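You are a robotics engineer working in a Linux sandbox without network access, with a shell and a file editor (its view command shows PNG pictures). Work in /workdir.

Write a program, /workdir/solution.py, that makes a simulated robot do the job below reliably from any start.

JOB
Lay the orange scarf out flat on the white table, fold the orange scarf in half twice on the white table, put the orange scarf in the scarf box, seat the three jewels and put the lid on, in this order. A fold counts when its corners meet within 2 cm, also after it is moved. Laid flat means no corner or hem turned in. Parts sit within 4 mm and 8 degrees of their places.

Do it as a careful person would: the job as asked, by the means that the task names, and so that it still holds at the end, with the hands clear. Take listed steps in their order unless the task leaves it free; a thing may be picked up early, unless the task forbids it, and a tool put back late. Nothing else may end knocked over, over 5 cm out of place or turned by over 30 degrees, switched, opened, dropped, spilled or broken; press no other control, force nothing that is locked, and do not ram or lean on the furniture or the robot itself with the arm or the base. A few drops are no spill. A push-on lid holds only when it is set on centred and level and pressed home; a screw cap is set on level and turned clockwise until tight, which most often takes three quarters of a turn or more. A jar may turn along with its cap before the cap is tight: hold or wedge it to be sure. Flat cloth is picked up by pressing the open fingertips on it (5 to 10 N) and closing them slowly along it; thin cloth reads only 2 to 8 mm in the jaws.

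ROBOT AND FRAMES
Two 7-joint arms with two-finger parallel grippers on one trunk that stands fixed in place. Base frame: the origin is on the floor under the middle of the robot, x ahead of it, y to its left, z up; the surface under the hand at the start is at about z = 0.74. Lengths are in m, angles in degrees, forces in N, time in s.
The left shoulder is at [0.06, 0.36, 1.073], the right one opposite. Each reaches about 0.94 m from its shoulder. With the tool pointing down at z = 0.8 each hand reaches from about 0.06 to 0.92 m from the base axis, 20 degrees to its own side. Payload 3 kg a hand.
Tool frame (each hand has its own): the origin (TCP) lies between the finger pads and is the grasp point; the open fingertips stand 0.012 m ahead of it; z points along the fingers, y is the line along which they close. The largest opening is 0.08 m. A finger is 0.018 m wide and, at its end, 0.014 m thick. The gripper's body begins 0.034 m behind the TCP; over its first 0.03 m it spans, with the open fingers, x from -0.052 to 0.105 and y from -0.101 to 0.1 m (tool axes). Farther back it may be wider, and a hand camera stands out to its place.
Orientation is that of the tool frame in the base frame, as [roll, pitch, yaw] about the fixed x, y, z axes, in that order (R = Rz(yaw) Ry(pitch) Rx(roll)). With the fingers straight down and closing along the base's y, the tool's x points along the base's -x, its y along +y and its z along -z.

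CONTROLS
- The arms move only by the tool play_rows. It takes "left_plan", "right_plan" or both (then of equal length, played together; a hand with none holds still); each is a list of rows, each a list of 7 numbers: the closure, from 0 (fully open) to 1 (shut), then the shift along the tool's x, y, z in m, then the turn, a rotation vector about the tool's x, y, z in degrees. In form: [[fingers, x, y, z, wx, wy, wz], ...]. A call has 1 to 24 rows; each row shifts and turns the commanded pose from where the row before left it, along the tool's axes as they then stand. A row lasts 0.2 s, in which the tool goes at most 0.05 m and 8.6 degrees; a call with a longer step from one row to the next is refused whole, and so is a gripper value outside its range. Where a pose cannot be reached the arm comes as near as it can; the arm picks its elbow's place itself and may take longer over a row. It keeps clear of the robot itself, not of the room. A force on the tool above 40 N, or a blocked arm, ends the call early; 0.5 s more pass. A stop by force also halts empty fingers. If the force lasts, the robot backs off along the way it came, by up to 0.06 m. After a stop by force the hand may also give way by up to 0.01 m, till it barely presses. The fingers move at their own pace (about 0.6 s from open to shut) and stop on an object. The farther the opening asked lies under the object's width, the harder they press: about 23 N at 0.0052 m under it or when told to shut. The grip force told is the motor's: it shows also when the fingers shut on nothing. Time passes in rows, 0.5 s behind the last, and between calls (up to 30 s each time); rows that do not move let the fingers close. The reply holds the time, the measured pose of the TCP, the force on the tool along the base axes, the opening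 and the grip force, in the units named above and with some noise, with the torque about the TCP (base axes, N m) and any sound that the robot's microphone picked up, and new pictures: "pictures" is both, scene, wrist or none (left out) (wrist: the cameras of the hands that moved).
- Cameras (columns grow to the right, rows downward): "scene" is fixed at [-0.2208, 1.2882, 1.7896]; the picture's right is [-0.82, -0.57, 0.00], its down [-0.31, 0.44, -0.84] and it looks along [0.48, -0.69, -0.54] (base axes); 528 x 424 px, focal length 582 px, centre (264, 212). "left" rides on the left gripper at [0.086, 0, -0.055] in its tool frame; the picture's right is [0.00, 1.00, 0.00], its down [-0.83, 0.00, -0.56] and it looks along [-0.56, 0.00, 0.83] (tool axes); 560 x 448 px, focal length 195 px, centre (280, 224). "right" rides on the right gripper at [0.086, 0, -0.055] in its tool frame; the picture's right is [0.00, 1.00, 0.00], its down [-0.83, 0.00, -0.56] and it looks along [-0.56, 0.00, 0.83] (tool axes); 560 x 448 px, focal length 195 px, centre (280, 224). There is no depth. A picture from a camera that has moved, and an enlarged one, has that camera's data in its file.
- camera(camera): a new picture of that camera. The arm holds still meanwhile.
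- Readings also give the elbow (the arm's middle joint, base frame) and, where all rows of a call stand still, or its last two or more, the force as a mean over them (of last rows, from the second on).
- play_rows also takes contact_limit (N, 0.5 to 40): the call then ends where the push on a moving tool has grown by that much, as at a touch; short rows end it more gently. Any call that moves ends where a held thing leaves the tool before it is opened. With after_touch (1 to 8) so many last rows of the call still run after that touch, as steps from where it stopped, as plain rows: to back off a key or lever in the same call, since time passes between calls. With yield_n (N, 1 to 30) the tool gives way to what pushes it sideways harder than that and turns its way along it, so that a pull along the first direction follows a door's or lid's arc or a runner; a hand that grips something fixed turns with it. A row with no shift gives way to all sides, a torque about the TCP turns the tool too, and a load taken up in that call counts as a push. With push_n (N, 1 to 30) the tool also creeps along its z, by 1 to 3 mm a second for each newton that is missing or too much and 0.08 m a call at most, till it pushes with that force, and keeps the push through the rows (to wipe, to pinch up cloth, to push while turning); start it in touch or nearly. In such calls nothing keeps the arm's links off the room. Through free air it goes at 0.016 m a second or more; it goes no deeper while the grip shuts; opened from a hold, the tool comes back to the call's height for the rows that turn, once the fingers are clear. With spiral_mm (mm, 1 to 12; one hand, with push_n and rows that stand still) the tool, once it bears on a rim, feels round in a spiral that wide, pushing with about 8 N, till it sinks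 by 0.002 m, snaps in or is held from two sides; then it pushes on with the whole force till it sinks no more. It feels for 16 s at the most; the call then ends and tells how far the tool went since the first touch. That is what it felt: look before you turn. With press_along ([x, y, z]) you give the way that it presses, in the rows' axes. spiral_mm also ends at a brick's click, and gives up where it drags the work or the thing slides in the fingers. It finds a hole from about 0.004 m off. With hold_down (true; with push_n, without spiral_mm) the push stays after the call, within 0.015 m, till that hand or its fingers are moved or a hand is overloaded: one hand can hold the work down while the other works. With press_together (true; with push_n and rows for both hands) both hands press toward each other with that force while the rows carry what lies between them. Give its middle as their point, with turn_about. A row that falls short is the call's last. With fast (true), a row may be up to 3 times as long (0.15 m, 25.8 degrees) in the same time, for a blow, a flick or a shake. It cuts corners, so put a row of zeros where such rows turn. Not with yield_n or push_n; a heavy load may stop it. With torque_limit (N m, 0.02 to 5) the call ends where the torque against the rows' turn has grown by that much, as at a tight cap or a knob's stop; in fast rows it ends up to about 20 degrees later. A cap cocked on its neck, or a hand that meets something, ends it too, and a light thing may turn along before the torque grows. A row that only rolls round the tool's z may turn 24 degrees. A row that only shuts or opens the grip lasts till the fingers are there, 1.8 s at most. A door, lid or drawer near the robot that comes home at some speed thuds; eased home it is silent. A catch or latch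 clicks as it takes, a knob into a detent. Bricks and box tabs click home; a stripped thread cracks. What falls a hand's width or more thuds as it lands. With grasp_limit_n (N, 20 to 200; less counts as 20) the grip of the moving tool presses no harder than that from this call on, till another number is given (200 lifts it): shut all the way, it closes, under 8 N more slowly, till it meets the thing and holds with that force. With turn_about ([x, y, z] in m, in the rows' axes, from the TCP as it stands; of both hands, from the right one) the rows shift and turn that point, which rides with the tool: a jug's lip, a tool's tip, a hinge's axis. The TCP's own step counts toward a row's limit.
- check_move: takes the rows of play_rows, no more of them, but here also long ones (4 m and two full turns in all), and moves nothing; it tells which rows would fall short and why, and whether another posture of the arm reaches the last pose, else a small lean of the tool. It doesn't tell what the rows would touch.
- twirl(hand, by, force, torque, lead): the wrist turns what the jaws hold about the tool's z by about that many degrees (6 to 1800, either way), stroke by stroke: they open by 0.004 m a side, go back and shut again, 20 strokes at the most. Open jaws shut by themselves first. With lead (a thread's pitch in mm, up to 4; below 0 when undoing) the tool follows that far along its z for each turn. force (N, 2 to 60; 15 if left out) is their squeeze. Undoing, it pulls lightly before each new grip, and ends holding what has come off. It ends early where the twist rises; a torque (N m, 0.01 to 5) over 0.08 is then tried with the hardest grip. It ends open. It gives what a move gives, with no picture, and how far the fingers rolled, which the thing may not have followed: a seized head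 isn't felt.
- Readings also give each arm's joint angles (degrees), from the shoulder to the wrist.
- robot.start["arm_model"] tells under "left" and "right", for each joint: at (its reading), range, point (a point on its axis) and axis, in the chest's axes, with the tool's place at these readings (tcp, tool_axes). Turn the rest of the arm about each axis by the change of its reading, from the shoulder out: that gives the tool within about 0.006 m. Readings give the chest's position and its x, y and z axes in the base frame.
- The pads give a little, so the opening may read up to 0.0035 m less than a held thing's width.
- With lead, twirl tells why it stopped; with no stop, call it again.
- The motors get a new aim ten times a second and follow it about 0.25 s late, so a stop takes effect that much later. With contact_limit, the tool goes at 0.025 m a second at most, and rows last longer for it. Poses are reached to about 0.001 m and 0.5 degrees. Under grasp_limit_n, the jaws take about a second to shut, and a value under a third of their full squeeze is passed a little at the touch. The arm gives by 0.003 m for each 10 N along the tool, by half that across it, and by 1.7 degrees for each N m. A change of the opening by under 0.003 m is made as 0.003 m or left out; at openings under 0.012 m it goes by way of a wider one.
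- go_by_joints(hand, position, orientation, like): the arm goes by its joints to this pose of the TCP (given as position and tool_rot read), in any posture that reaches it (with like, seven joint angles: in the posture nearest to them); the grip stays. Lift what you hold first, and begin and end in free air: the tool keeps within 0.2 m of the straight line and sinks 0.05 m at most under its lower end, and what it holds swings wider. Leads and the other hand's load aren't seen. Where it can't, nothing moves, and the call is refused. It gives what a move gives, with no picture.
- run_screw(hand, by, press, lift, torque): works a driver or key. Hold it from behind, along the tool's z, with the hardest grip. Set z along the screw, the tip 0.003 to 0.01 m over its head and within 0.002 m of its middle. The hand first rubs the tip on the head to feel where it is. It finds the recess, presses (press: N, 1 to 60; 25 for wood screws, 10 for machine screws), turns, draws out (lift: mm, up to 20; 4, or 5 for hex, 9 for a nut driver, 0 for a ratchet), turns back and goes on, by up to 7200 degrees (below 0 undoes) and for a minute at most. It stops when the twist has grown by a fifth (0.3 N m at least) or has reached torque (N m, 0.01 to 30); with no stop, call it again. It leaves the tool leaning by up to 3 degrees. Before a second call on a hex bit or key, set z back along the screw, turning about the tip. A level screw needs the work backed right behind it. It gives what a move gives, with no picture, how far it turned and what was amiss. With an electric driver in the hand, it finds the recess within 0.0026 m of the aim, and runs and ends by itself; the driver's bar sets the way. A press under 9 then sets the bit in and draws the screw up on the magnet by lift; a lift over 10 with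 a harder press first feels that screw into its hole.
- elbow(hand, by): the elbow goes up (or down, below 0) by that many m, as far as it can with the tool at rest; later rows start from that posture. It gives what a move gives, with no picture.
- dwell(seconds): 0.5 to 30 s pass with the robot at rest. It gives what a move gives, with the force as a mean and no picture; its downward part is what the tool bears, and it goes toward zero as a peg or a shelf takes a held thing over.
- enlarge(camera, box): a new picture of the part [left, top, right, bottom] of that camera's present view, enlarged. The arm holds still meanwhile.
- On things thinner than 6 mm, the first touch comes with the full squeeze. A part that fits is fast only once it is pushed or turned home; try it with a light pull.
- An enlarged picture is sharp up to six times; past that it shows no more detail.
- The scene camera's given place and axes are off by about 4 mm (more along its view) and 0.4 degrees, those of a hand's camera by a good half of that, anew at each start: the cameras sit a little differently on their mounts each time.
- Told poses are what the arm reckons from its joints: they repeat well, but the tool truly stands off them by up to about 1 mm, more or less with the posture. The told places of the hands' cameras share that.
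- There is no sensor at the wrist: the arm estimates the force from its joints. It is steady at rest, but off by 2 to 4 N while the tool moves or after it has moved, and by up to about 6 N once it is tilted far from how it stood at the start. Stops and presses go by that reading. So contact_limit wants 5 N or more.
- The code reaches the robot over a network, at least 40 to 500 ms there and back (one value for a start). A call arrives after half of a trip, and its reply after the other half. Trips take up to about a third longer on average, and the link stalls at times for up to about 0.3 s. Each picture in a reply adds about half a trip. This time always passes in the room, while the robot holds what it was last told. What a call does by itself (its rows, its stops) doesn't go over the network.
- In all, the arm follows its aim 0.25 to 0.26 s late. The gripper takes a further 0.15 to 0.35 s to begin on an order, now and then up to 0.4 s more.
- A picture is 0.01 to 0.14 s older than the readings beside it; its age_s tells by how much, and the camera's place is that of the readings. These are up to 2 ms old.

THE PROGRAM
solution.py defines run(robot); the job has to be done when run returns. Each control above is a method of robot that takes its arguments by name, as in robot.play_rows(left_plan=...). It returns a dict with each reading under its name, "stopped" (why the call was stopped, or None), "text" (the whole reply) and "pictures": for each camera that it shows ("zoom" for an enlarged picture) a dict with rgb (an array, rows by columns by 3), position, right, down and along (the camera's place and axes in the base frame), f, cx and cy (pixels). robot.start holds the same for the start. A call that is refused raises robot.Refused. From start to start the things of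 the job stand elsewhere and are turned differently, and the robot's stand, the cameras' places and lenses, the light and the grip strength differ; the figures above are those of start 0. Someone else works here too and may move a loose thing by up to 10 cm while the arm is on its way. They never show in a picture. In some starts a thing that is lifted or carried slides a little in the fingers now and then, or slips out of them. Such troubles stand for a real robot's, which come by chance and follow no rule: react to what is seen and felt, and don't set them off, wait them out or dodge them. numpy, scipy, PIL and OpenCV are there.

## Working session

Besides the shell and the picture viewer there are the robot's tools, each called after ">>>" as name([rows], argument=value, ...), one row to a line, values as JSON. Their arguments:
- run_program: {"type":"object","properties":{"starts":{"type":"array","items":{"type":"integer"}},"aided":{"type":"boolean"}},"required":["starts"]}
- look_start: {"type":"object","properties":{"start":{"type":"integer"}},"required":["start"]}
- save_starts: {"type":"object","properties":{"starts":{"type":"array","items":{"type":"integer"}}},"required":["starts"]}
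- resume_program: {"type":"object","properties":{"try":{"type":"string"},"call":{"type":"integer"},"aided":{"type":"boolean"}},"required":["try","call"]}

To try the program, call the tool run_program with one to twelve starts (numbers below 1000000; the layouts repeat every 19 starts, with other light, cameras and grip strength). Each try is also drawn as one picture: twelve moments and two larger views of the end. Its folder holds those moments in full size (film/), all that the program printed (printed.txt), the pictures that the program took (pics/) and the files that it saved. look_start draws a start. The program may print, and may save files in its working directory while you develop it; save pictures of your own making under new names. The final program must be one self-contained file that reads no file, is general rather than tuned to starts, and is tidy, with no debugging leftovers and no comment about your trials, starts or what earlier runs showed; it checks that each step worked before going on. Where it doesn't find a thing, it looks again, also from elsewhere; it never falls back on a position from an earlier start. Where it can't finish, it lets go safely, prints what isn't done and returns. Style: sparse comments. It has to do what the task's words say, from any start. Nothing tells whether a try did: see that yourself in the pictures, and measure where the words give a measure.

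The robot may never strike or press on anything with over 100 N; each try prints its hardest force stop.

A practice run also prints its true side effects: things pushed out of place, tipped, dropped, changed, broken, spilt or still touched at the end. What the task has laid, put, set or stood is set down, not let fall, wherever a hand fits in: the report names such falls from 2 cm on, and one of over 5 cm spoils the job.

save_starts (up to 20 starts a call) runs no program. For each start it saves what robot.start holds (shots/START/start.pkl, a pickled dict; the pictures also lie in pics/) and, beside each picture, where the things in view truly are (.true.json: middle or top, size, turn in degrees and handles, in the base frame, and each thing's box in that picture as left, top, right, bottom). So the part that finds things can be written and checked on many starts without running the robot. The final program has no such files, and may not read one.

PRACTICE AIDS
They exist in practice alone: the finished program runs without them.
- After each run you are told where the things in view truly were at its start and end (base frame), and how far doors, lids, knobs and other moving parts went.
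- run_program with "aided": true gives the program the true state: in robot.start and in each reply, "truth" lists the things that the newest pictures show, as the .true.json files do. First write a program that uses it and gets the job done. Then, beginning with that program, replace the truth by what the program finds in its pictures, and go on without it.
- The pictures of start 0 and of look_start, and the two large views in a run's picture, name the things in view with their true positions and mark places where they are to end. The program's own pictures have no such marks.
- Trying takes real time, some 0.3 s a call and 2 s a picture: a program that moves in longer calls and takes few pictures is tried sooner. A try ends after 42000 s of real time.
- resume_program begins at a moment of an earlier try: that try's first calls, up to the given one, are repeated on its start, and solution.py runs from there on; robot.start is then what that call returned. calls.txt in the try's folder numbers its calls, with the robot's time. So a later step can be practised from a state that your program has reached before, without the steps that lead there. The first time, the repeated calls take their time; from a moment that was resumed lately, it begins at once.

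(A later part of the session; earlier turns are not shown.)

```bash
cd /workdir; cat src/c_table.py
```

```text
# ---------------------------------------------------------------- the table and the rigid things

class Bench:
    """Keeps track of what is on the table, and moves the jewels and the lid."""

    WORK_SIZE = np.array([0.46, 0.43])

    def __init__(self, rig):
        self.rig = rig
        self.table = self.edge = self.box = self.lid = self.work = None
        self.jewels, self.held, self.seated, self.closed = {}, {}, [], False
        self.cloth = np.zeros((0, 2))
        self.surveys = 0

    def survey(self, hands=HANDS):
        """Looks over the table with the free hands, each time from other places."""
        rig = self.rig
        for _ in range(3):
            x, y, z = ((0.54, 0.4, 1.18), (0.5, 0.33, 1.25), (0.58, 0.47, 1.2))[self.surveys % 3]
            self.surveys += 1
            rig.play({hand: dict(z=max(rig.pose[hand][2], 0.9)) for hand in hands},
                     {hand: dict(xy=(x, y * SIDE[hand]), z=z, yaw=0, lean=0, roll=0, gap=OPEN) for hand in hands})
            views = [rig.look(hand) for hand in hands]
            if self.table is None:
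                self.edge = 0.42 + np.mean([table_border(view, Frame((0.42, 0.8 * view.origin[1])), 0.25, 0.2) for view in views])
                end = -0.6 + table_border(views[1], Frame((self.edge + 0.25, -0.6), 90), 0.25, 0.36)
                self.table = Frame(np.array([self.edge, end]) + 0.009 + np.array(TABLE_SIZE) / 2)
            rig.play({hands[0]: dict(y=0.0), **{hand: dict(xy=(0.36, -0.6), z=1.05) for hand in hands[1:]}})
            views.insert(0, rig.look(hands[0]))
            found = {}
            for view in views:
                found.update({name: (frame, view) for name, frame in find_cuboids(view, self.table).items()})
            if 'box' in found and self.box:
                self.box = Frame(found['box'][0].xy, nearest(found['box'][0].yaw, self.box.yaw, 180))
            elif 'box' in found:
                self.box = turned_to_insert(*found['box'][::-1])
            if 'lid' in found:
                self.lid = found['lid'][0]
            if all(name in found or hand not in hands for name, hand in (('box', 'left'), ('lid', 'right'))):
                break
        if self.box is None or self.lid is None:
            raise Trouble('the box or the lid was not found')
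        self.note_small_things(views)
        D.log('survey', self.edge, self.table.xy, 'box', self.box.xy, self.box.yaw, D.true('box'), 'lid', self.lid.xy, self.lid.yaw, D.true('lid'), {n: p.round(3).tolist() for n, p in self.jewels.items()})  #D

    def in_sight(self, view, grid):
        """Which places of the table are not hidden by the box or the lid."""
        pixels = view.pixel(raised(grid, TABLE + 0.016))
        return np.all([frame.distance(view.on_level(pixels, z), size) > 0.004
                       for frame, size, top in ((self.box, BOX_SIZE, BOX_TOP), (self.lid, LID_SIZE, LID_TOP))
                       for z in (TABLE, top)], 0)

    def note_small_things(self, views):
        step = 0.0015
        grid = self.table.grid(TABLE_SIZE, step)
        sightings, cloth = [], np.zeros(grid.shape[:2], bool)
        for view in views:
            for name, points in find_jewels(view, grid, step, allowed=self.in_sight(view, grid)).items():
                sightings.append((-abs(points[:, 1].mean() - view.origin[1]), name, points.mean(0)))
            cloth |= cloth_mask(view.sample(raised(grid, TABLE + 0.005)), step)
        self.jewels = {name: xy for name, xy in self.jewels.items()
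                       if self.level(xy) > TABLE or min(abs(xy[1] - view.origin[1]) for view in views) > 0.3}
        self.jewels.update({name: xy for _, name, xy in sorted(sightings, key=lambda s: s[0]) if name not in self.seated})
        self.cloth = grid[::4, ::4][cloth[::4, ::4]]

    def level(self, xy):
        """The height of what a jewel would lie on at a place."""
        if self.box.distance(xy, BOX_SIZE) < 0:
            return INSERT_TOP if self.box.local(xy)[1] > 0.078 else TABLE + 0.014
        return LID_TOP if self.lid.distance(xy, LID_SIZE) < 0 else TABLE

    def room(self, points, but=None, within=(0, 0)):
        """The distance from points to the nearest thing; to the rim of the box or the lid if within lies inside it."""
        gaps = [frame.distance(points, size) * np.sign(frame.distance(within, size))
                for name, frame, size in (('box', self.box, BOX_SIZE), ('lid', self.lid, LID_SIZE)) if name != but]
        gaps += [span(points, xy) - WIDTH[name] * 0.6 for name, xy in self.jewels.items() if name != but]
        if len(self.cloth) and but != 'scarf' and self.box.distance(within, BOX_SIZE) > 0:
            gaps.append(cKDTree(self.cloth).query(points)[0])
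        return np.min(gaps, 0)

    def finger_room(self, xy, yaw, gap, but):
        across = np.array([-0.016, 0, 0, 0.016]) + gap / 2 * np.array([-1, -1, 1, 1])
        return self.room(Frame(xy, yaw).at(np.array([[-0.01], [0.01]]), across), but, xy).min()

    def choose_work_area(self):
        """The strip of the table on which the scarf is handled: beside the box, as central as may be."""
        depth, width = self.WORK_SIZE
        outline = self.box.border(BOX_SIZE)
        box_limit = outline[outline[:, 0] < self.edge + depth, 1].min(initial=1) - width / 2
        lid_limit = self.lid.border(LID_SIZE)[:, 1].max() + width / 2
        lane = min(box_limit - 0.002, np.clip(lid_limit + 0.002, 0.0, 0.07))
        self.rig.travel('left', (self.edge + 0.12, lane), 1.13, 0)
        self.edge += table_border(self.rig.look('left'), Frame((self.edge, lane)), 0.5, 0.04)
        self.work = Frame((self.edge + depth / 2, lane))
        D.log('work', self.work.xy, self.edge)  #D

    def in_the_way(self):
        names = [name for name, xy in self.jewels.items() if self.work.distance(xy, self.WORK_SIZE) < 0.025]
        return ['lid'] * bool(self.work.distance(self.lid.border(LID_SIZE), self.WORK_SIZE).min() < -0.008) + names

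    def free_spot(self, name, wish, hands, keep_out=False):
        """The free place nearest the wished one, within the reach of these hands; None if there is none."""
        spots = self.table.grid(TABLE_SIZE, 0.015).reshape(-1, 2)
        spots = spots[np.all([reaches(hand, spots, -0.04) for hand in hands], 0)]
        if name == 'lid':
            shapes = [(yaw, Frame((0, 0), yaw).grid(LID_SIZE + 0.02, 0.025).reshape(-1, 2)) for yaw in (self.lid.yaw, 0, 90)]
        else:
            shapes = [(0, np.array([radius * toward(yaw) for yaw in range(0, 360, 30) for radius in (0.02, 0.05)]))]
        options = []
        for yaw, shape in shapes:
            points = spots[:, None] + shape
            fits = (self.table.distance(points, TABLE_SIZE) < -0.003) & (self.room(points, name) > 0.018)
            if keep_out:
                fits &= self.work.distance(points, self.WORK_SIZE) > 0.005
            options += [Frame(xy, yaw) for xy in spots[fits.all(1)]]
        return min(options, key=lambda frame: span(frame.xy, wish), default=None)

    def grip_yaw(self, hand, name, xy, turn=None):
        """The yaw that leaves the fingers the most room round a jewel, and that room."""
        easy = easy_yaw(hand, xy) + 30 * SIDE[hand]
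        yaws = easy + np.arange(-90, 90, 15) if turn is None else nearest(turn, easy, 90) + np.array([-90, 0, 90]) * SIDE[hand]
        leeway = 135 if reaches(hand, xy) else 46
        options = [(yaw, self.finger_room(xy, yaw, WIDTH[name] + 0.016, name)) for yaw in yaws
                   if abs(yaw - heading(xy - shoulder(hand)) + 0.3 * (leeway - 46) * SIDE[hand]) < leeway]
        return max(options, key=lambda option: min(option[1], 0.015) - 2e-5 * abs(option[0] - easy))

    def close_look(self, hand, name, xy):
        """A jewel's middle and turn, seen from straight above."""
        floor, yaw = self.level(xy), self.grip_yaw(hand, name, xy)[0]
        if not reaches(hand, xy + CAMERA_OFFSET * toward(yaw)):
            yaw = easy_yaw(hand, xy) - 60 * SIDE[hand]
        self.rig.travel(hand, xy + CAMERA_OFFSET * toward(yaw), floor + 0.125, yaw, WIDTH[name] + 0.016)
        view = self.rig.look(hand, around=raised(xy, floor), radius=0.05)
        grid = Frame(xy).grid((0.1, 0.1), 0.0004)
        points = find_jewels(view, grid, 0.0004, floor, floor > TABLE or self.in_sight(view, grid)).get(name)
        D.log('close', name, None if points is None else points.mean(0), None if points is None else rectangle(points, 0)[0].yaw, D.true(name))  #D
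        if points is None:
            raise Trouble(f'the {name} is not where it was')
        return Frame(points.mean(0), rectangle(points, 0)[0].yaw)

    def make_way(self, hand):
        if self.rig.gap[OTHER[hand]] > 0.001:
            self.rig.park(OTHER[hand])

    def take_jewel(self, hand, name, lean=0):
        self.make_way(hand)
        for _ in range(3):
            guess = self.jewels[name]
            jewel = self.close_look(hand, name, guess)
            self.jewels[name] = jewel.xy
            if span(jewel.xy, guess) < 0.015:
                break
        yaw = self.grip_yaw(hand, name, jewel.xy, jewel.yaw if name == 'square brooch' else None)[0]
        floor = self.level(jewel.xy)
        height = TIP + (DEPTH[name] if floor == TABLE else 0.003)
        self.rig.play({hand: dict(within_reach(hand, jewel.xy, floor + height, yaw, lean), z=floor + 0.11)},
                      {hand: dict(z=floor + height + 0.03)})
        self.grip(hand, name, jewel.xy, floor, height)

    def grip(self, hand, name, xy, floor, height):
        """Grips a thing with the tool's middle at this height over what it lies on, and lifts it."""
        rig = self.rig
        if rig.play({hand: dict(xy=xy, z=floor + height), 'step': 0.005}, contact_limit=12):
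            raise Trouble(f'the fingers met something above the {name}')
        rig.play({hand: dict(gap=0)}, {'rows': 1})
        D.log('grip', name, rig.width[hand], rig.pose[hand], D.true(name))  #D
        if not -0.006 < rig.width[hand] - WIDTH[name] < 0.003:
            raise Trouble(f'the {name} was missed')
        self.jewels.pop(name, None)
        self.held[hand] = (name, height)
        rig.play({hand: dict(z=floor + height + 0.012), 'step': 0.006}, {hand: dict(z=floor + height + CARRY), 'step': 0.03})

    def has(self, hand):
        return hand in self.held and self.rig.width[hand] > WIDTH[self.held[hand][0]] / 2

    def carry(self, hand, xy, yaw):
        self.rig.play({hand: dict(xy=xy, yaw=yaw), 'step': 0.04})
        if not self.has(hand):
            raise Trouble('something slipped from the fingers')

    def lower(self, hand, xy, yaw, first, last):
        """Lowers what a hand holds, from the first height on slowly, till it touches; tells whether it did."""
        self.rig.play({hand: dict(xy=xy, yaw=yaw, z=first), 'step': 0.02}, {'rows': 1})
        touched = self.rig.play({hand: dict(xy=xy, yaw=yaw, z=last), 'step': 0.002}, contact_limit=6)
        if not self.has(hand):
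            raise Trouble('something slipped from the fingers')
        return bool(touched)

    def release(self, hand):
        name, _ = self.held.pop(hand)
        z = self.rig.pose[hand][2]
        self.rig.play({hand: dict(gap=WIDTH[name] + 0.008)}, {'rows': 2}, {hand: dict(z=z + 0.03), 'step': 0.015})

    def set_down(self, hand, spot):
        name, height = self.held[hand]
        if spot is None:
            raise Trouble(f'there is no free place for the {name}')
        yaw = nearest(spot.yaw, self.rig.pose[hand][3], 180) if name == 'lid' else self.rig.pose[hand][3]
        yaw = nearest(yaw, easy_yaw(hand, spot.xy), 180)
        self.carry(hand, spot.xy, yaw)
        if not self.lower(hand, spot.xy, yaw, TABLE + height + 0.015, TABLE + height - 0.007):
            self.rig.rise(hand, TABLE + height + CARRY)
            raise Trouble(f'the {name} did not touch the table')
        if name == 'lid':
            self.lid = spot
        else:
            self.jewels[name] = spot.xy
        self.release(hand)
        D.log('set down', name, spot.xy)  #D

    def measure(self, hand, frame, size, top, yaw, z=1.0):
        """The place of the box or the lid, seen from above it."""
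        self.rig.travel(hand, frame.xy, z, yaw)
        view = self.rig.look(hand)
        frame = fit_cuboid(view, frame, size, top)
        if frame is None:
            raise Trouble('the box or the lid is not where it was')
        return frame, view

    def look_at_box(self):
        self.box, view = self.measure('left', self.box, BOX_SIZE, BOX_TOP, nearest(self.box.yaw, 0, 90))
        return view

    def take_lid(self, hand):
        self.make_way(hand)
        yaw = nearest(self.lid.yaw, easy_yaw(hand, self.lid.xy), 180)
        self.lid, _ = self.measure(hand, self.lid, LID_SIZE, LID_TOP, yaw)
        D.log('lid', self.lid.xy, self.lid.yaw, D.true('lid'))  #D
        height = LID_TOP - TABLE + TIP + 0.005
        self.rig.play({hand: dict(xy=self.lid.xy, yaw=nearest(self.lid.yaw, yaw, 180), lean=0, roll=0,
                                  z=TABLE + height + 0.03, gap=0.045)})
        self.grip(hand, 'lid', self.lid.xy, TABLE, height)

    def take_lid_again(self, hand):
        """Feels for the lid under the hand, wherever it rests, and takes it by its knob."""
        rig, height = self.rig, LID_TOP - TABLE + TIP + 0.005
        rig.go(hand, gap=0.06)
        rig.play({hand: dict(z=LID_TOP + TIP - 0.003), 'step': 0.004}, contact_limit=8)
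        self.grip(hand, 'lid', rig.pose[hand][:2], rig.pose[hand][2] + 0.005 - height, height)

    def let_go(self, hand):
        """Sets down the jewel or the lid in a hand, if there is one, and lifts the hand clear."""
        rig = self.rig
        if hand in self.held and not self.has(hand):
            name, _ = self.held.pop(hand)
            if name != 'lid':
                self.jewels[name] = rig.pose[hand][:2]
            elif self.box.distance(rig.pose[hand], BOX_SIZE) < 0.19:
                self.take_lid_again(hand)
        if hand in self.held:
            name, height = self.held[hand]
            rig.rise(hand, TABLE + height + CARRY)
            self.set_down(hand, self.free_spot(name, rig.pose[hand][:2], [hand]))
        rig.play({hand: dict(gap=min(OPEN, rig.width[hand] + 0.012))}, {'rows': 2}, grasp_limit_n=200)
        rig.rise(hand, 0.9)

    def move(self, hand, name, spot):
        if spot is None:
            raise Trouble(f'there is no free place for the {name}')
        if name == 'lid':
            self.take_lid(hand)
        else:
            self.take_jewel(hand, name)
        self.set_down(hand, spot)

    def clear_with_left(self):
        """Takes the jewels that lie free in the work area to beside the box."""
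        for name in self.in_the_way():
            if name != 'lid' and reaches('left', self.jewels[name], 0.04) and self.grip_yaw('left', name, self.jewels[name])[1] > 0.008:
                spot = self.free_spot(name, (self.edge, self.box.xy[1] + 0.1), ['left'], True)
                if spot:
                    self.move('left', name, spot)

    def next_to_clear(self):
        """The next thing that the right hand can take out of the work area, and where to."""
        for name in self.in_the_way():
            spot = self.free_spot(name, self.lid.xy if name == 'lid' else (self.edge, self.work.xy[1] - 0.3), ['right'], True)
            if spot and (name == 'lid' or reaches('right', self.jewels[name], 0.07)):
                return name, spot
        return None

    def clear_with_right(self):
        """Takes the lid and the other jewels out of the work area while the scarf is held aside."""
        for _ in range(4):
            try:
                self.survey(['right'])
                self.cloth = self.cloth[:0]
                while errand := self.next_to_clear():
                    self.move('right', *errand)
                return self.rig.park('right')
            except Trouble as trouble:
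                print(f'Trying again: {trouble}.')
                D.trouble(trouble, self.rig)  #D
                self.let_go('right')
        raise Trouble('the work area could not be cleared')

    def calibrate(self, hand, frame, size, top):
        """Finds how a hand's camera sits on its mount, from views of the box's or the lid's outline."""
        self.rig.park(OTHER[hand])
        views = []
        for turn, z in ((80, 1.0), (0, 1.12), (-80, 1.0)):
            frame, view = self.measure(hand, frame, size, top, easy_yaw(hand, frame.xy) + turn * SIDE[hand], z)
            views.append((view, rim_pixels(view, frame, size, top, 0.005)))
        doubt = np.array([0.003] * 3 + [0.006] * 3 + [0.0005] * 2)

        def errors(v):
            parts = [v[:8] / doubt * 0.0005]
            for view, rim in views:
                view.set_mount(v[:6])
                parts.append(rim_errors(view, rim, Frame(v[8:10], v[10]), size + v[6:8]))
            return np.concatenate(parts)

        fit = least_squares(errors, [0] * 8 + [*frame.xy, frame.yaw], loss='soft_l1', f_scale=0.0005,
                            x_scale=[*doubt, 0.003, 0.003, 0.5])
        D.log('calib', hand, (fit.x * 1000).round(1), np.median(np.abs(fit.fun)) * 1000, D.true('box' if top == BOX_TOP else 'lid'))  #D
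        if np.median(np.abs(fit.fun)) > 0.0008:
            raise Trouble('the box or the lid moved while it was measured')
        self.rig.mount[hand] = fit.x[:6]
        return Frame(fit.x[8:10], fit.x[10])

    def prepare(self):
        self.survey()
        if self.work is None:
            self.lid = self.calibrate('right', self.lid, LID_SIZE, LID_TOP)
            self.box = self.calibrate('left', self.box, BOX_SIZE, BOX_TOP)
            self.choose_work_area()

    def bring_to_left(self, name):
        """Sees to it that a thing lies on the bare table where the left hand gets at it."""
        if name != 'lid' and name not in self.jewels:
            raise Trouble(f'the {name} was not found')
        xy = self.lid.xy if name == 'lid' else self.jewels[name]
        if not reaches('left', xy, -0.02) and xy[1] < 0:
            self.move('right', name, self.free_spot(name, (self.edge + 0.15, 0.0), HANDS))
        elif name != 'lid' and (self.level(xy) > TABLE or not reaches('left', xy)):
            self.move('left', name, self.free_spot(name, (self.edge, xy[1]), ['left']))
        self.rig.park('right')

    def lid_in_hand(self):
        """How far the lid has slid along the left hand's fingers and how far it has turned, by the ribbons on its top."""
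        pose, view = self.rig.pose['left'], self.rig.look('left', FULL)
        across, near = np.arange(-0.025, 0.025, 0.0002), np.arange(-0.09, -0.04, 0.004)
        lines = []
        for turn, places in ((0, near), (90, np.r_[near, -near])):
            points = Frame(pose, pose[3] + turn).at(places[:, None], across)
            green = view.sample(raised(points, pose[2] - self.held['left'][1] + LID_TOP - TABLE))[..., 1]
            dark, bright = np.percentile(green, (20, 80), axis=1, keepdims=True)
            ribbon = np.clip(2.5 * (green - dark) / (bright - dark + 1) - 0.75, 0, 1) + 1e-6
            lines.append([*theilslopes(ribbon @ across / ribbon.sum(1), places)[:2], np.median(ribbon.sum(1)) * 0.0002])
        slopes, offsets, widths = np.transpose(lines)
        D.log('ribbon', np.degrees(slopes), offsets, widths, D.true('lid'), pose)  #D
        if np.ptp(slopes) > 0.03 or np.abs(widths - RIBBON).max() > 0.003:
            raise Trouble('the lid hangs askew in the fingers')
        shift = (CAMERA_OFFSET - offsets[1]) * RIBBON / widths.mean() - CAMERA_OFFSET
        return shift - np.clip(shift, -0.001, 0.001), np.degrees(slopes.mean())

    def insert(self, name, xy, yaw, rim):
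        """Puts what the left hand holds into its place; it feels for the pocket if a jewel stays on the rim."""
        rig = self.rig
        on_rim = rim + self.held['left'][1]
        self.carry('left', xy, yaw)
        if name == 'lid':
            shift, turn = self.lid_in_hand()
            xy, yaw = xy - shift * toward(yaw), yaw - turn
        self.lower('left', xy, yaw, on_rim + 0.007, on_rim - DEPTH[name] - 0.003)
        rig.look('left', around=raised(xy, rim), radius=0.05 if name != 'lid' else 0.3); D.log('insert', name, xy, rig.pose['left'], on_rim - rig.pose['left'][2], D.true(name), D.true('box'))  #D
        if name != 'lid' and on_rim - rig.pose['left'][2] < DEPTH[name] - 0.003:
            rig.play({'left': {}, 'rows': 3}, push_n=8, spiral_mm=3.5)
            rig.look('left', around=raised(xy, rim), radius=0.05 if name != 'lid' else 0.3); D.log('spiral', name, rig.pose['left'], on_rim - rig.pose['left'][2], D.true(name), D.true('box'))  #D
        if on_rim - rig.pose['left'][2] < (0.011 if name == 'lid' else 0.003) or not self.has('left'):
            raise Trouble(f'the {name} did not go into its place')
        self.release('left')

    def press_home(self, name, rim, force):
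        """Presses with shut fingers on what is under the left hand; tells by its height whether it is home."""
        rig = self.rig
        home = rim - DEPTH[name] + HEIGHT[name] + TIP
        rig.play({'left': dict(z=home + DEPTH[name] + 0.01)}, {'left': dict(gap=0.002)}, {'left': dict(z=home + DEPTH[name] + 0.002)})
        rig.play({'left': {}, 'rows': 16}, push_n=force)
        error = rig.pose['left'][2] - home
        rig.play({'left': dict(z=home + DEPTH[name] + 0.015), 'step': 0.015})
        rig.look('left', around=raised(rig.pose['left'][:2], rim), radius=0.05 if name != 'lid' else 0.3); D.log('pressed', name, error, D.true(name), D.true('box'))  #D
        return -0.005 < error < 0.0035

    def seat(self, name):
        self.bring_to_left(name)
        yaw = nearest(self.box.yaw + 90, easy_yaw('left', self.box.xy), 180)
        self.box, _ = self.measure('left', self.box, BOX_SIZE, BOX_TOP, yaw, 0.98)
        pocket, yaw, lean = self.box.at(*POCKETS[name]), nearest(self.box.yaw + 90, yaw, 180), 0
        if not reaches('left', pocket):
            away = heading(pocket - shoulder('left'))
            yaw, lean = nearest(yaw, away, 90) if name == 'square brooch' else away, 8
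        D.log('box', self.box.xy, self.box.yaw, D.true('box'))  #D
        self.take_jewel('left', name, lean)
        self.insert(name, pocket, yaw, INSERT_TOP)
        self.jewels[name] = self.rig.pose['left'][:2]
        if not self.press_home(name, INSERT_TOP, 8):
            raise Trouble(f'the {name} is not seated')
        del self.jewels[name]
        self.seated.append(name)

    def close_box(self):
        self.bring_to_left('lid')
        yaw = nearest(self.box.yaw, easy_yaw('left', self.box.xy), 180)
        self.box, _ = self.measure('left', self.box, BOX_SIZE, BOX_TOP, yaw)
        self.take_lid('left')
        self.insert('lid', self.box.xy, nearest(self.box.yaw, yaw, 180), BOX_TOP)
        if not self.press_home('lid', BOX_TOP, 18):
            self.take_lid_again('left')
            raise Trouble('the lid is not home')
        self.closed = True
```

```bash
cd /workdir; sed -n 1,300p src/d_scarf.py
```

```text
# ---------------------------------------------------------------- the scarf

class Scarf:
    """Spreads, folds and packs the scarf."""

    SQUARE_ON = {'left': -90, 'right': 90}
    OVERHANG = 0.02
    SHORT_OF = {1: 0.0205, 2: 0.021}  # where the fingertips end before the far hem, by the layers that they fold over
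    THICKNESS = {1: 0.0006, 2: 0.00175, 4: 0.00325}  # the least that so many layers read in the jaws

    def __init__(self, rig, bench):
        self.rig, self.bench = rig, bench
        self.packed, self.misses, self.openings = False, 0, 0
        self.yaws, self.lane = self.SQUARE_ON, 0.0

    def holds(self, hand):
        return 0.0006 < self.rig.width[hand] < 0.02 and self.rig.gap[hand] < 0.001

    def outline(self, hand, x, y, z):
        """The points that the scarf covers, on the table and over its edge, seen from above."""
        edge = self.bench.edge
        self.rig.travel(hand, (edge + x, y), z, 0)
        grid = Frame((edge + 0.23, y)).grid((0.54, 0.8), 0.001)
        rgb = self.rig.look(hand).sample(raised(grid, TABLE + 0.002))
        beyond, red = grid[..., 0] < edge + 0.003, rgb[..., 0]
        rgb[beyond & (red < 1.5 * rgb[..., 2]) & (red < 1.4 * np.median(red[beyond]))] = 0  # the floor
        points = grid[cloth_mask(rgb, 0.001)]
        if len(points) < 3000:
            raise Trouble('the scarf is not where it was')
        return points

    def watch(self, y=None):
        y = self.lane if y is None else y
        self.rig.park('right')
        for _ in range(2):
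            points = self.outline('left', 0.12, max(y, -0.2), 1.13)
            y, before = points[:, 1].mean(), y
            if abs(y - before) < 0.1:
                break
        sheet = Sheet(points)
        D.cloth('watch', round(sheet.area / SCARF ** 2, 3), 'sides', (sheet.sides * 1000).astype(int), 'miss', (np.array(list(sheet.missing.values())) * 1000).astype(int), round(sheet.frame.yaw), 'bl', *(np.array(list(sheet.blunt.values())) * 1000).astype(int))  #D
        return sheet

    def pinch(self, spots, gap=0.044, force=7, floor=TABLE):
        """Presses open fingers on the cloth, closes them along it and lifts it a little."""
        rig = self.rig

        def height(hand, gap):
            return floor + TIP + 0.001 + (gap / 2 + 0.014) * abs(np.sin(np.radians(spots[hand].get('roll', 0))))

        rig.play({hand: dict(spot, z=max(floor + 0.1, rig.pose[hand][2] - 0.2), gap=gap) for hand, spot in spots.items()},
                 {**{hand: dict(z=height(hand, gap) + 0.015) for hand in spots}, 'step': 0.035},
                 {**{hand: dict(z=height(hand, gap)) for hand in spots}, 'step': 0.006})
        rig.play({**{hand: {} for hand in spots}, 'rows': 5}, push_n=force)
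        for _ in range(4):
            rig.gap.update({hand: min(rig.width[hand], gap) for hand in spots})
            left = max(rig.gap[hand] for hand in spots)
            shut = {hand: dict(gap=0, z=rig.pose[hand][2] + height(hand, 0) - height(hand, left)) for hand in spots}
            if not rig.play({**shut, 'rows': max(1, int(left / 0.004))}, push_n=force):
                break
        rig.play({**{hand: dict(z=floor + TIP + 0.025) for hand in spots}, 'step': 0.012}, {'rows': 2}, grasp_limit_n=200)
        rig.look(next(iter(spots)), (140, 150, 420, 374)); D.cloth('pinched', {h: rig.width[h] for h in spots})  #D
        return all(self.holds(hand) and rig.width[hand] > 0.0011 for hand in spots)

    def drop(self, *hands, gap=0.056):
        self.rig.play({hand: dict(gap=gap) for hand in hands}, {'rows': 3}, grasp_limit_n=200)
        self.rig.play({hand: dict(z=max(0.86, self.rig.pose[hand][2])) for hand in hands})

    def haul(self, *legs):
        self.rig.play(*legs)
        if not all(self.holds(hand) for hand in HANDS if hand in legs[0]):
            raise Trouble('the scarf slipped from the fingers')

    def both(self, width, x, z, step=0.045):
        """A leg for the two hands side by side, x ahead of the table's edge."""
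        return {'step': step, **{hand: within_reach(hand, (self.bench.edge + x, self.lane + SIDE[hand] * width / 2), z,
                                                    self.yaws[hand]) for hand in HANDS}}

    def slanted(self, hand, x, y, z, tilt, splay=0, lean=0, shift=0):
        """The pose with the fingertips x ahead of the table's edge and z above it, tilted away from the robot.

        With a shift, the place is that of the lower fingertip, so far from the middle of the jaws.
        """
        pose = np.array([self.bench.edge + x, y, TABLE + z, self.SQUARE_ON[hand] + SIDE[hand] * splay, lean, SIDE[hand] * tilt])
        pose[:3] += tool_axes(pose) @ (0, SIDE[hand] * shift, -TIP)
        return dict(zip(Rig.KEYS, pose))

    def grip_overhang(self, places, layers):
        """Scoops up the hem that hangs over the table's edge with the lower fingers and shuts the jaws on it.

        Close to its shoulder or to the other hand, a hand has to be splayed for that; tells by how much.
        """
        rig, edge, tilt = self.rig, self.bench.edge, 55
        close = 0 < np.ptp(list(places.values())) < 0.25
        splay = {hand: -14 if close else np.clip(200 * (SIDE[hand] * y - edge + 0.22), 0, 30) for hand, y in places.items()}
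        clear = -0.035 if len(places) == 2 else -0.045

        def leg(x, z, gap, step):
            return {'step': step, **{hand: dict(self.slanted(hand, x - abs(splay[hand]) / 7000, y, z, tilt, splay[hand], shift=gap / 2), gap=gap)
                                     for hand, y in places.items()}}

        wide = {hand: y + SIDE[hand] * 0.05 * close for hand, y in places.items()}
        rig.play({hand: dict(xy=(edge + 0.13, y), z=0.97, yaw=self.SQUARE_ON[hand], lean=0, roll=0) for hand, y in wide.items()})
        for hand, y in wide.items():
            rig.swing(hand, [45, 25, 0, 155, -130, 45, 90], **self.slanted(hand, 0.06, y, 0.2, tilt, splay[hand]))
        rig.play(leg(-0.02, 0.04, 0.07, 0.045))
        x = -0.005
        for tries_left in (2, 1, 0):
            rig.play(leg(clear, 0, 0.07, 0.03), leg(clear, -0.04, 0.07, 0.03), {'rows': 1}, leg(x, -0.04, 0.07, 0.015), {'rows': 1})
            if rig.play(leg(x, -0.022, 0.048, 0.005), leg(x - 0.004, -0.003, 0.024, 0.005), leg(x, 0, 0.014, 0.003), {'rows': 2},
                        contact_limit=20) and tries_left:
                x -= 0.004
                continue
            rig.play(leg(x, 0.002, 0, 0.005), {'rows': 6})
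            [self.rig.look(h, (140, 150, 420, 374)) for h in places]; D.cloth('scooped', x, layers, [self.rig.width[h] for h in places])  #D
            if min(rig.width[hand] for hand in places) > self.THICKNESS[layers] or not tries_left:
                break
            rig.play(leg(x, 0, 0.02, 0.005), {'rows': 4})
            x += 0.0025
        self.haul(leg(0.002, 0.03, 0, 0.01))
        return splay

    def tips(self, hand): return self.rig.pose[hand][:3] + TIP * self.rig.axes[hand][:, 2]  #D

    def slip_out(self, hands, way):
        """Opens the slanted hands and draws them from under the cloth, the way that they lean."""
        rig = self.rig
        rig.play({hand: dict(gap=0.02) for hand in hands}, {'rows': 3}, grasp_limit_n=200)
        rig.play({'step': 0.015, **{hand: dict(xy=rig.pose[hand][:2] + 0.04 * toward(way), z=rig.pose[hand][2] + 0.005) for hand in hands}},
                 {hand: dict(z=0.85) for hand in hands},
                 {hand: dict(x=max(rig.pose[hand][0], self.bench.edge + 0.12), y=rig.pose[hand][1] + SIDE[hand] * 0.03, z=0.96)
                  for hand in hands})

    def can_pinch(self, xy, yaw):
        """Whether the left hand gets down to a place past the box, the lid and the jewels."""
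        bench, hand = self.bench, Frame(xy, yaw)
        knuckles = hand.at(np.array([[-0.02], [0.02]]), np.linspace(-0.08, 0.08, 9))
        return (reaches('left', xy) and max(bench.level(hand.at(0, b)) for b in (-0.05, 0, 0.05)) < LID_TOP
                and hand.at(0, np.array([-0.035, 0.035]))[:, 0].min() > bench.edge
                and bench.finger_room(xy, yaw, 0.06, 'scarf') > 0.003 and np.abs(bench.box.distance(knuckles, BOX_SIZE)).min() > 0.011)

    def pick_up(self, sheet):
        """Lifts the scarf with the left hand by the sharpest tip of its outline, or else anywhere."""
        bench, points = self.bench, sheet.points
        tips = sorted(cv2.convexHull(points.astype(np.float32))[:, 0], key=lambda tip: sharpness(points, tip, 0.06))
        places = [(tip + 0.02 * inward(points, tip), nearest(heading(inward(points, tip)), -50, 180)) for tip in tips]
        places += [(xy, nearest(bench.box.yaw + turn, -60, 180))
                   for xy in sorted(points[::97], key=lambda xy: span(xy, points.mean(0))) for turn in (0, 90)]
        options = []
        for xy, yaw in places:
            if len(options) < 4 and all(span(xy, other['xy']) > 0.04 for other in options) and self.can_pinch(xy, yaw):
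                options.append(dict(xy=xy, yaw=yaw))
        if not options:
            raise Trouble('no part of the scarf can be pinched')
        spot = options[self.misses % len(options)]
        D.log('tip', spot['xy'], spot['yaw'])  #D
        self.misses += 1
        if not self.pinch({'left': spot}, 0.06, floor=min(bench.level(spot['xy']), BOX_FLOOR)):
            raise Trouble('the scarf was not pinched')
        if self.rig.width['left'] > 0.0055:
            raise Trouble('the pinch is too thick to be safe')
        x, y = spot['xy']
        self.haul({'left': dict(xy=(max(x, bench.edge + 0.15), max(y, -0.15)), z=0.95), 'step': 0.03},
                  {'left': dict(xy=(bench.edge + 0.15, np.clip(y, 0, 0.3)), z=1.28)})
        self.misses = 0

    def take_trailing_hem(self):
        """Draws the hanging scarf over the table's edge; the right hand takes a hem near the corner that comes last.

        Held beside its diagonal, the scarf then hangs with its two other corners well apart.
        """
        rig, edge = self.rig, self.bench.edge

        def leg(x, y, z, step, roll=0):
            pose = within_reach('left', (edge + x, self.lane + y), z, -50)
            return {'left': dict(pose, lean=pose['lean'] + roll * 0.75, roll=pose['roll'] - roll * 0.65), 'step': step}

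        def trailing():
            points = self.outline('right', 0.12, self.lane - 0.12, 1.02)
            behind = points[(points - rig.pose['left'][:2]) @ toward(50) < 0]
            if len(behind) < 500:
                raise Trouble('the trailing scarf was not seen')
            tip = behind[np.argmax(span(behind, rig.pose['left']))]
            D.cloth('trail', tip, heading(inward(points, tip)), sharpness(points, tip, 0.05))  #D
            return points, Frame(tip, heading(rig.pose['left'][:2] - tip))

        rig.swing('right', [-39, -20, 0, 145, 0, 55, -39])
        self.haul(leg(0.06, -0.05, 1.27, 0.048), {'rows': 2})
        self.haul(leg(-0.05, -0.08, 1.25, 0.04), leg(-0.05, -0.15, 1.02, 0.048), leg(0.33, 0.1, 0.94, 0.035), leg(0.36, 0.27, 0.85, 0.035, 18))
        points, tip = trailing()
        for height in (0.95, 1.03):
            if tip.xy[0] < edge + 0.015:
                self.haul(leg(0.4, 0.25, height, 0.035, 18), leg(0.4, 0.3, 0.85, 0.035, 18))
                points, tip = trailing()
        for along, inset in ((0.062, 0.013), (0.05, 0.018), (0.035, 0.022)):
            side = max((-1, 1), key=lambda side: min(flare(points, tip, side, radius) for radius in (along - 0.02, along + 0.02)))
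            hem = Frame(tip.xy, tip.yaw + side * flare(points, tip, side, along))
            spot = within_reach('right', hem.at(along, -side * inset), TABLE + TIP, hem.yaw - side * 90)
            D.log('hem', side, hem.yaw, [[round(flare(points, tip, s, r)) for r in (0.025, 0.042, 0.062, 0.082)] for s in (-1, 1)], spot['xy'])  #D
            if self.pinch({'right': spot}):
                return spot['yaw'] + 90 - tip.yaw
            self.drop('right')
            points, tip = trailing()
        raise Trouble('the trailing hem was not pinched')

    def stretch(self, least, most, z):
        """Draws the hands apart, no farther than the scarf allows, and tells how far apart they may be."""
        self.haul(self.both(least, 0.2, z), {'rows': 2})
        taut = self.rig.play(self.both(most, 0.2, z, 0.003), contact_limit=7)
        width = span(self.rig.pose['left'], self.rig.pose['right']) - (0.02 if taut else 0)
        D.log('taut', least, most, width, dict(self.rig.width))  #D
        self.rig.play(self.both(width, 0.2, z), contact_limit=40)
        return width

    def lay_triangle(self, right_yaw):
        """Lays the scarf down from the line between the hands, so that a corner points outward."""
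        self.yaws = {'left': 0, 'right': right_yaw}
        apart = np.clip(1.1 * span(self.rig.pose['left'], self.rig.pose['right']), 0.24, 0.39)
        width = self.stretch(apart, 0.44, 1.1)
        self.haul(self.both(width, 0.38, 1.08), self.both(width, 0.3, 0.99, 0.03), self.both(width, 0.06, 0.78, 0.03))
        self.drop('left', gap=0.04)

    def take_apex(self):
        """Pinches the corner at the triangle's tip with the left hand; tells how far it is from the right hand."""
        for lean, inset in ((12, 0.015), (8, 0.026), (15, 0.02)):
            points = self.outline('left', 0.17, self.lane + 0.1, 1.1)
            apex, held = points[np.argmax(points[:, 0])], self.rig.pose['right'][:2]
            hem = (heading(apex - held) + heading(-inward(points, apex)) + 50) / 2
            D.cloth('apex', apex, hem, span(apex, held), heading(inward(points, apex)), sharpness(points, apex, 0.05))  #D
            if span(apex, held) < 0.21:
                break
            spot = within_reach('left', Frame(apex, hem).at(-inset, inset - 0.003), TABLE + TIP, hem - 90, lean)
            if self.pinch({'left': spot}) and self.rig.width['left'] < 0.0028:
                return span(apex, held)
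            self.drop('left')
        raise Trouble('the second corner was not pinched')

    def open_out(self, sheet):
        """Gets the two ends of a hem of the crumpled scarf into the hands and draws it over the edge onto the table."""
        bench = self.bench
        self.pick_up(sheet)
        self.openings += 1
        if len(bench.jewels) < len(POCKETS) or bench.in_the_way():
            self.haul({'left': dict(xy=(bench.edge + 0.17, 0.45), z=1.36)})
            bench.clear_with_right()
        self.lay_triangle(self.take_trailing_hem())
        apart = self.take_apex()
        self.yaws = {'left': 0, 'right': 90}
        width = self.stretch(np.clip(apart - 0.05, 0.2, 0.26), 0.29, 1.14)
        self.haul(self.both(width, -0.03, 1.12), self.both(width, -0.03, 0.95),
                  self.both(width, 0.17, 0.79, 0.03), self.both(width, 0.355, 0.78, 0.03))
        self.drop(*HANDS)

    def over(self, hand, corner, back, aside, z, step):
        """A leg that takes the shut fingertips to a place inside a corner, given as a frame that points outward."""
        yaw = nearest(corner.yaw, easy_yaw(hand, corner.xy) + 55 * SIDE[hand], 180)
        return {hand: dict(xy=drawn_in(hand, corner.at(-back, aside)), z=z + TIP, yaw=yaw, lean=0, roll=0, gap=0.004), 'step': step}

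    def touch(self, corners, floor=TABLE):
        """Presses the fingertips lightly on the cloth, well inside these corners; tells at what heights they touch."""
        def leg(z, step):
            return {key: value for hand, corner in corners.items() for key, value in self.over(hand, corner, 0.11, 0, z, step).items()}

        self.rig.play(leg(floor + 0.1, 0.048), leg(floor + 0.009, 0.025))
        self.rig.play({**{hand: {} for hand in corners}, 'rows': 7}, push_n=6)
        D.log('touch', {hand: round((self.rig.pose[hand][2] - TIP - floor) * 1000, 1) for hand in corners}, [D.last.get(hand + '_contact_force', [0] * 3)[2] for hand in corners])  #D
        return {hand: self.rig.pose[hand][2] - TIP for hand in corners}

    def wipe(self, hand, corners, layers, starts=((0.06, 0),), floor=TABLE):
        """Wipes the curl out of a hand's corner from within, with fingertips that glide just above the cloth.

        If the other hand has a corner too, it holds the scarf down there.
        """
        corner = corners[hand]
        strokes = [((back, aside), (0.005 + abs(aside) / 10, -aside / 10)) for back, aside in starts]
        strokes = [stroke for stroke in strokes
                   if self.bench.room(corner.at(*(np.linspace(*stroke, 12) * (-1, 1)).T), 'scarf', corner.at(-0.11, 0)).min() > 0.028]
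        if not strokes:
            return
        z = self.touch(corners, floor)[hand] + 0.001 + 0.0007 * layers
        self.rig.go(hand, z=z + TIP + 0.035)
        legs = []
        for start, end in strokes:
            legs += [self.over(hand, corner, *start, z + 0.035, 0.045), self.over(hand, corner, *start, z, 0.012),
                     self.over(hand, corner, *end, z, 0.01), {'rows': 1}, self.over(hand, corner, *end, z + 0.035, 0.035)]
        self.rig.play(*legs)
        D.log('wiped', hand, len(strokes), D.last.get(OTHER[hand] + '_contact_force'))  #D
        self.rig.play({hand: dict(z=floor + 0.11) for hand in corners})

    def smooth(self, sheet, keys):
        """Wipes these corners of the spread scarf."""
        for pair in ((Sheet.NEAR_LEFT, Sheet.FAR_RIGHT), (Sheet.FAR_LEFT, Sheet.NEAR_RIGHT)):
            self.rig.park('right')
            corners = {hand: sheet.pointing(key) for hand, key in zip(HANDS, pair)}
            for hand, key in zip(HANDS, pair):
                if key in keys:
                    self.wipe(hand, corners, 1, ((0.07, 0), (0.088, 0.068), (0.088, -0.068)))
        return self.watch()
```

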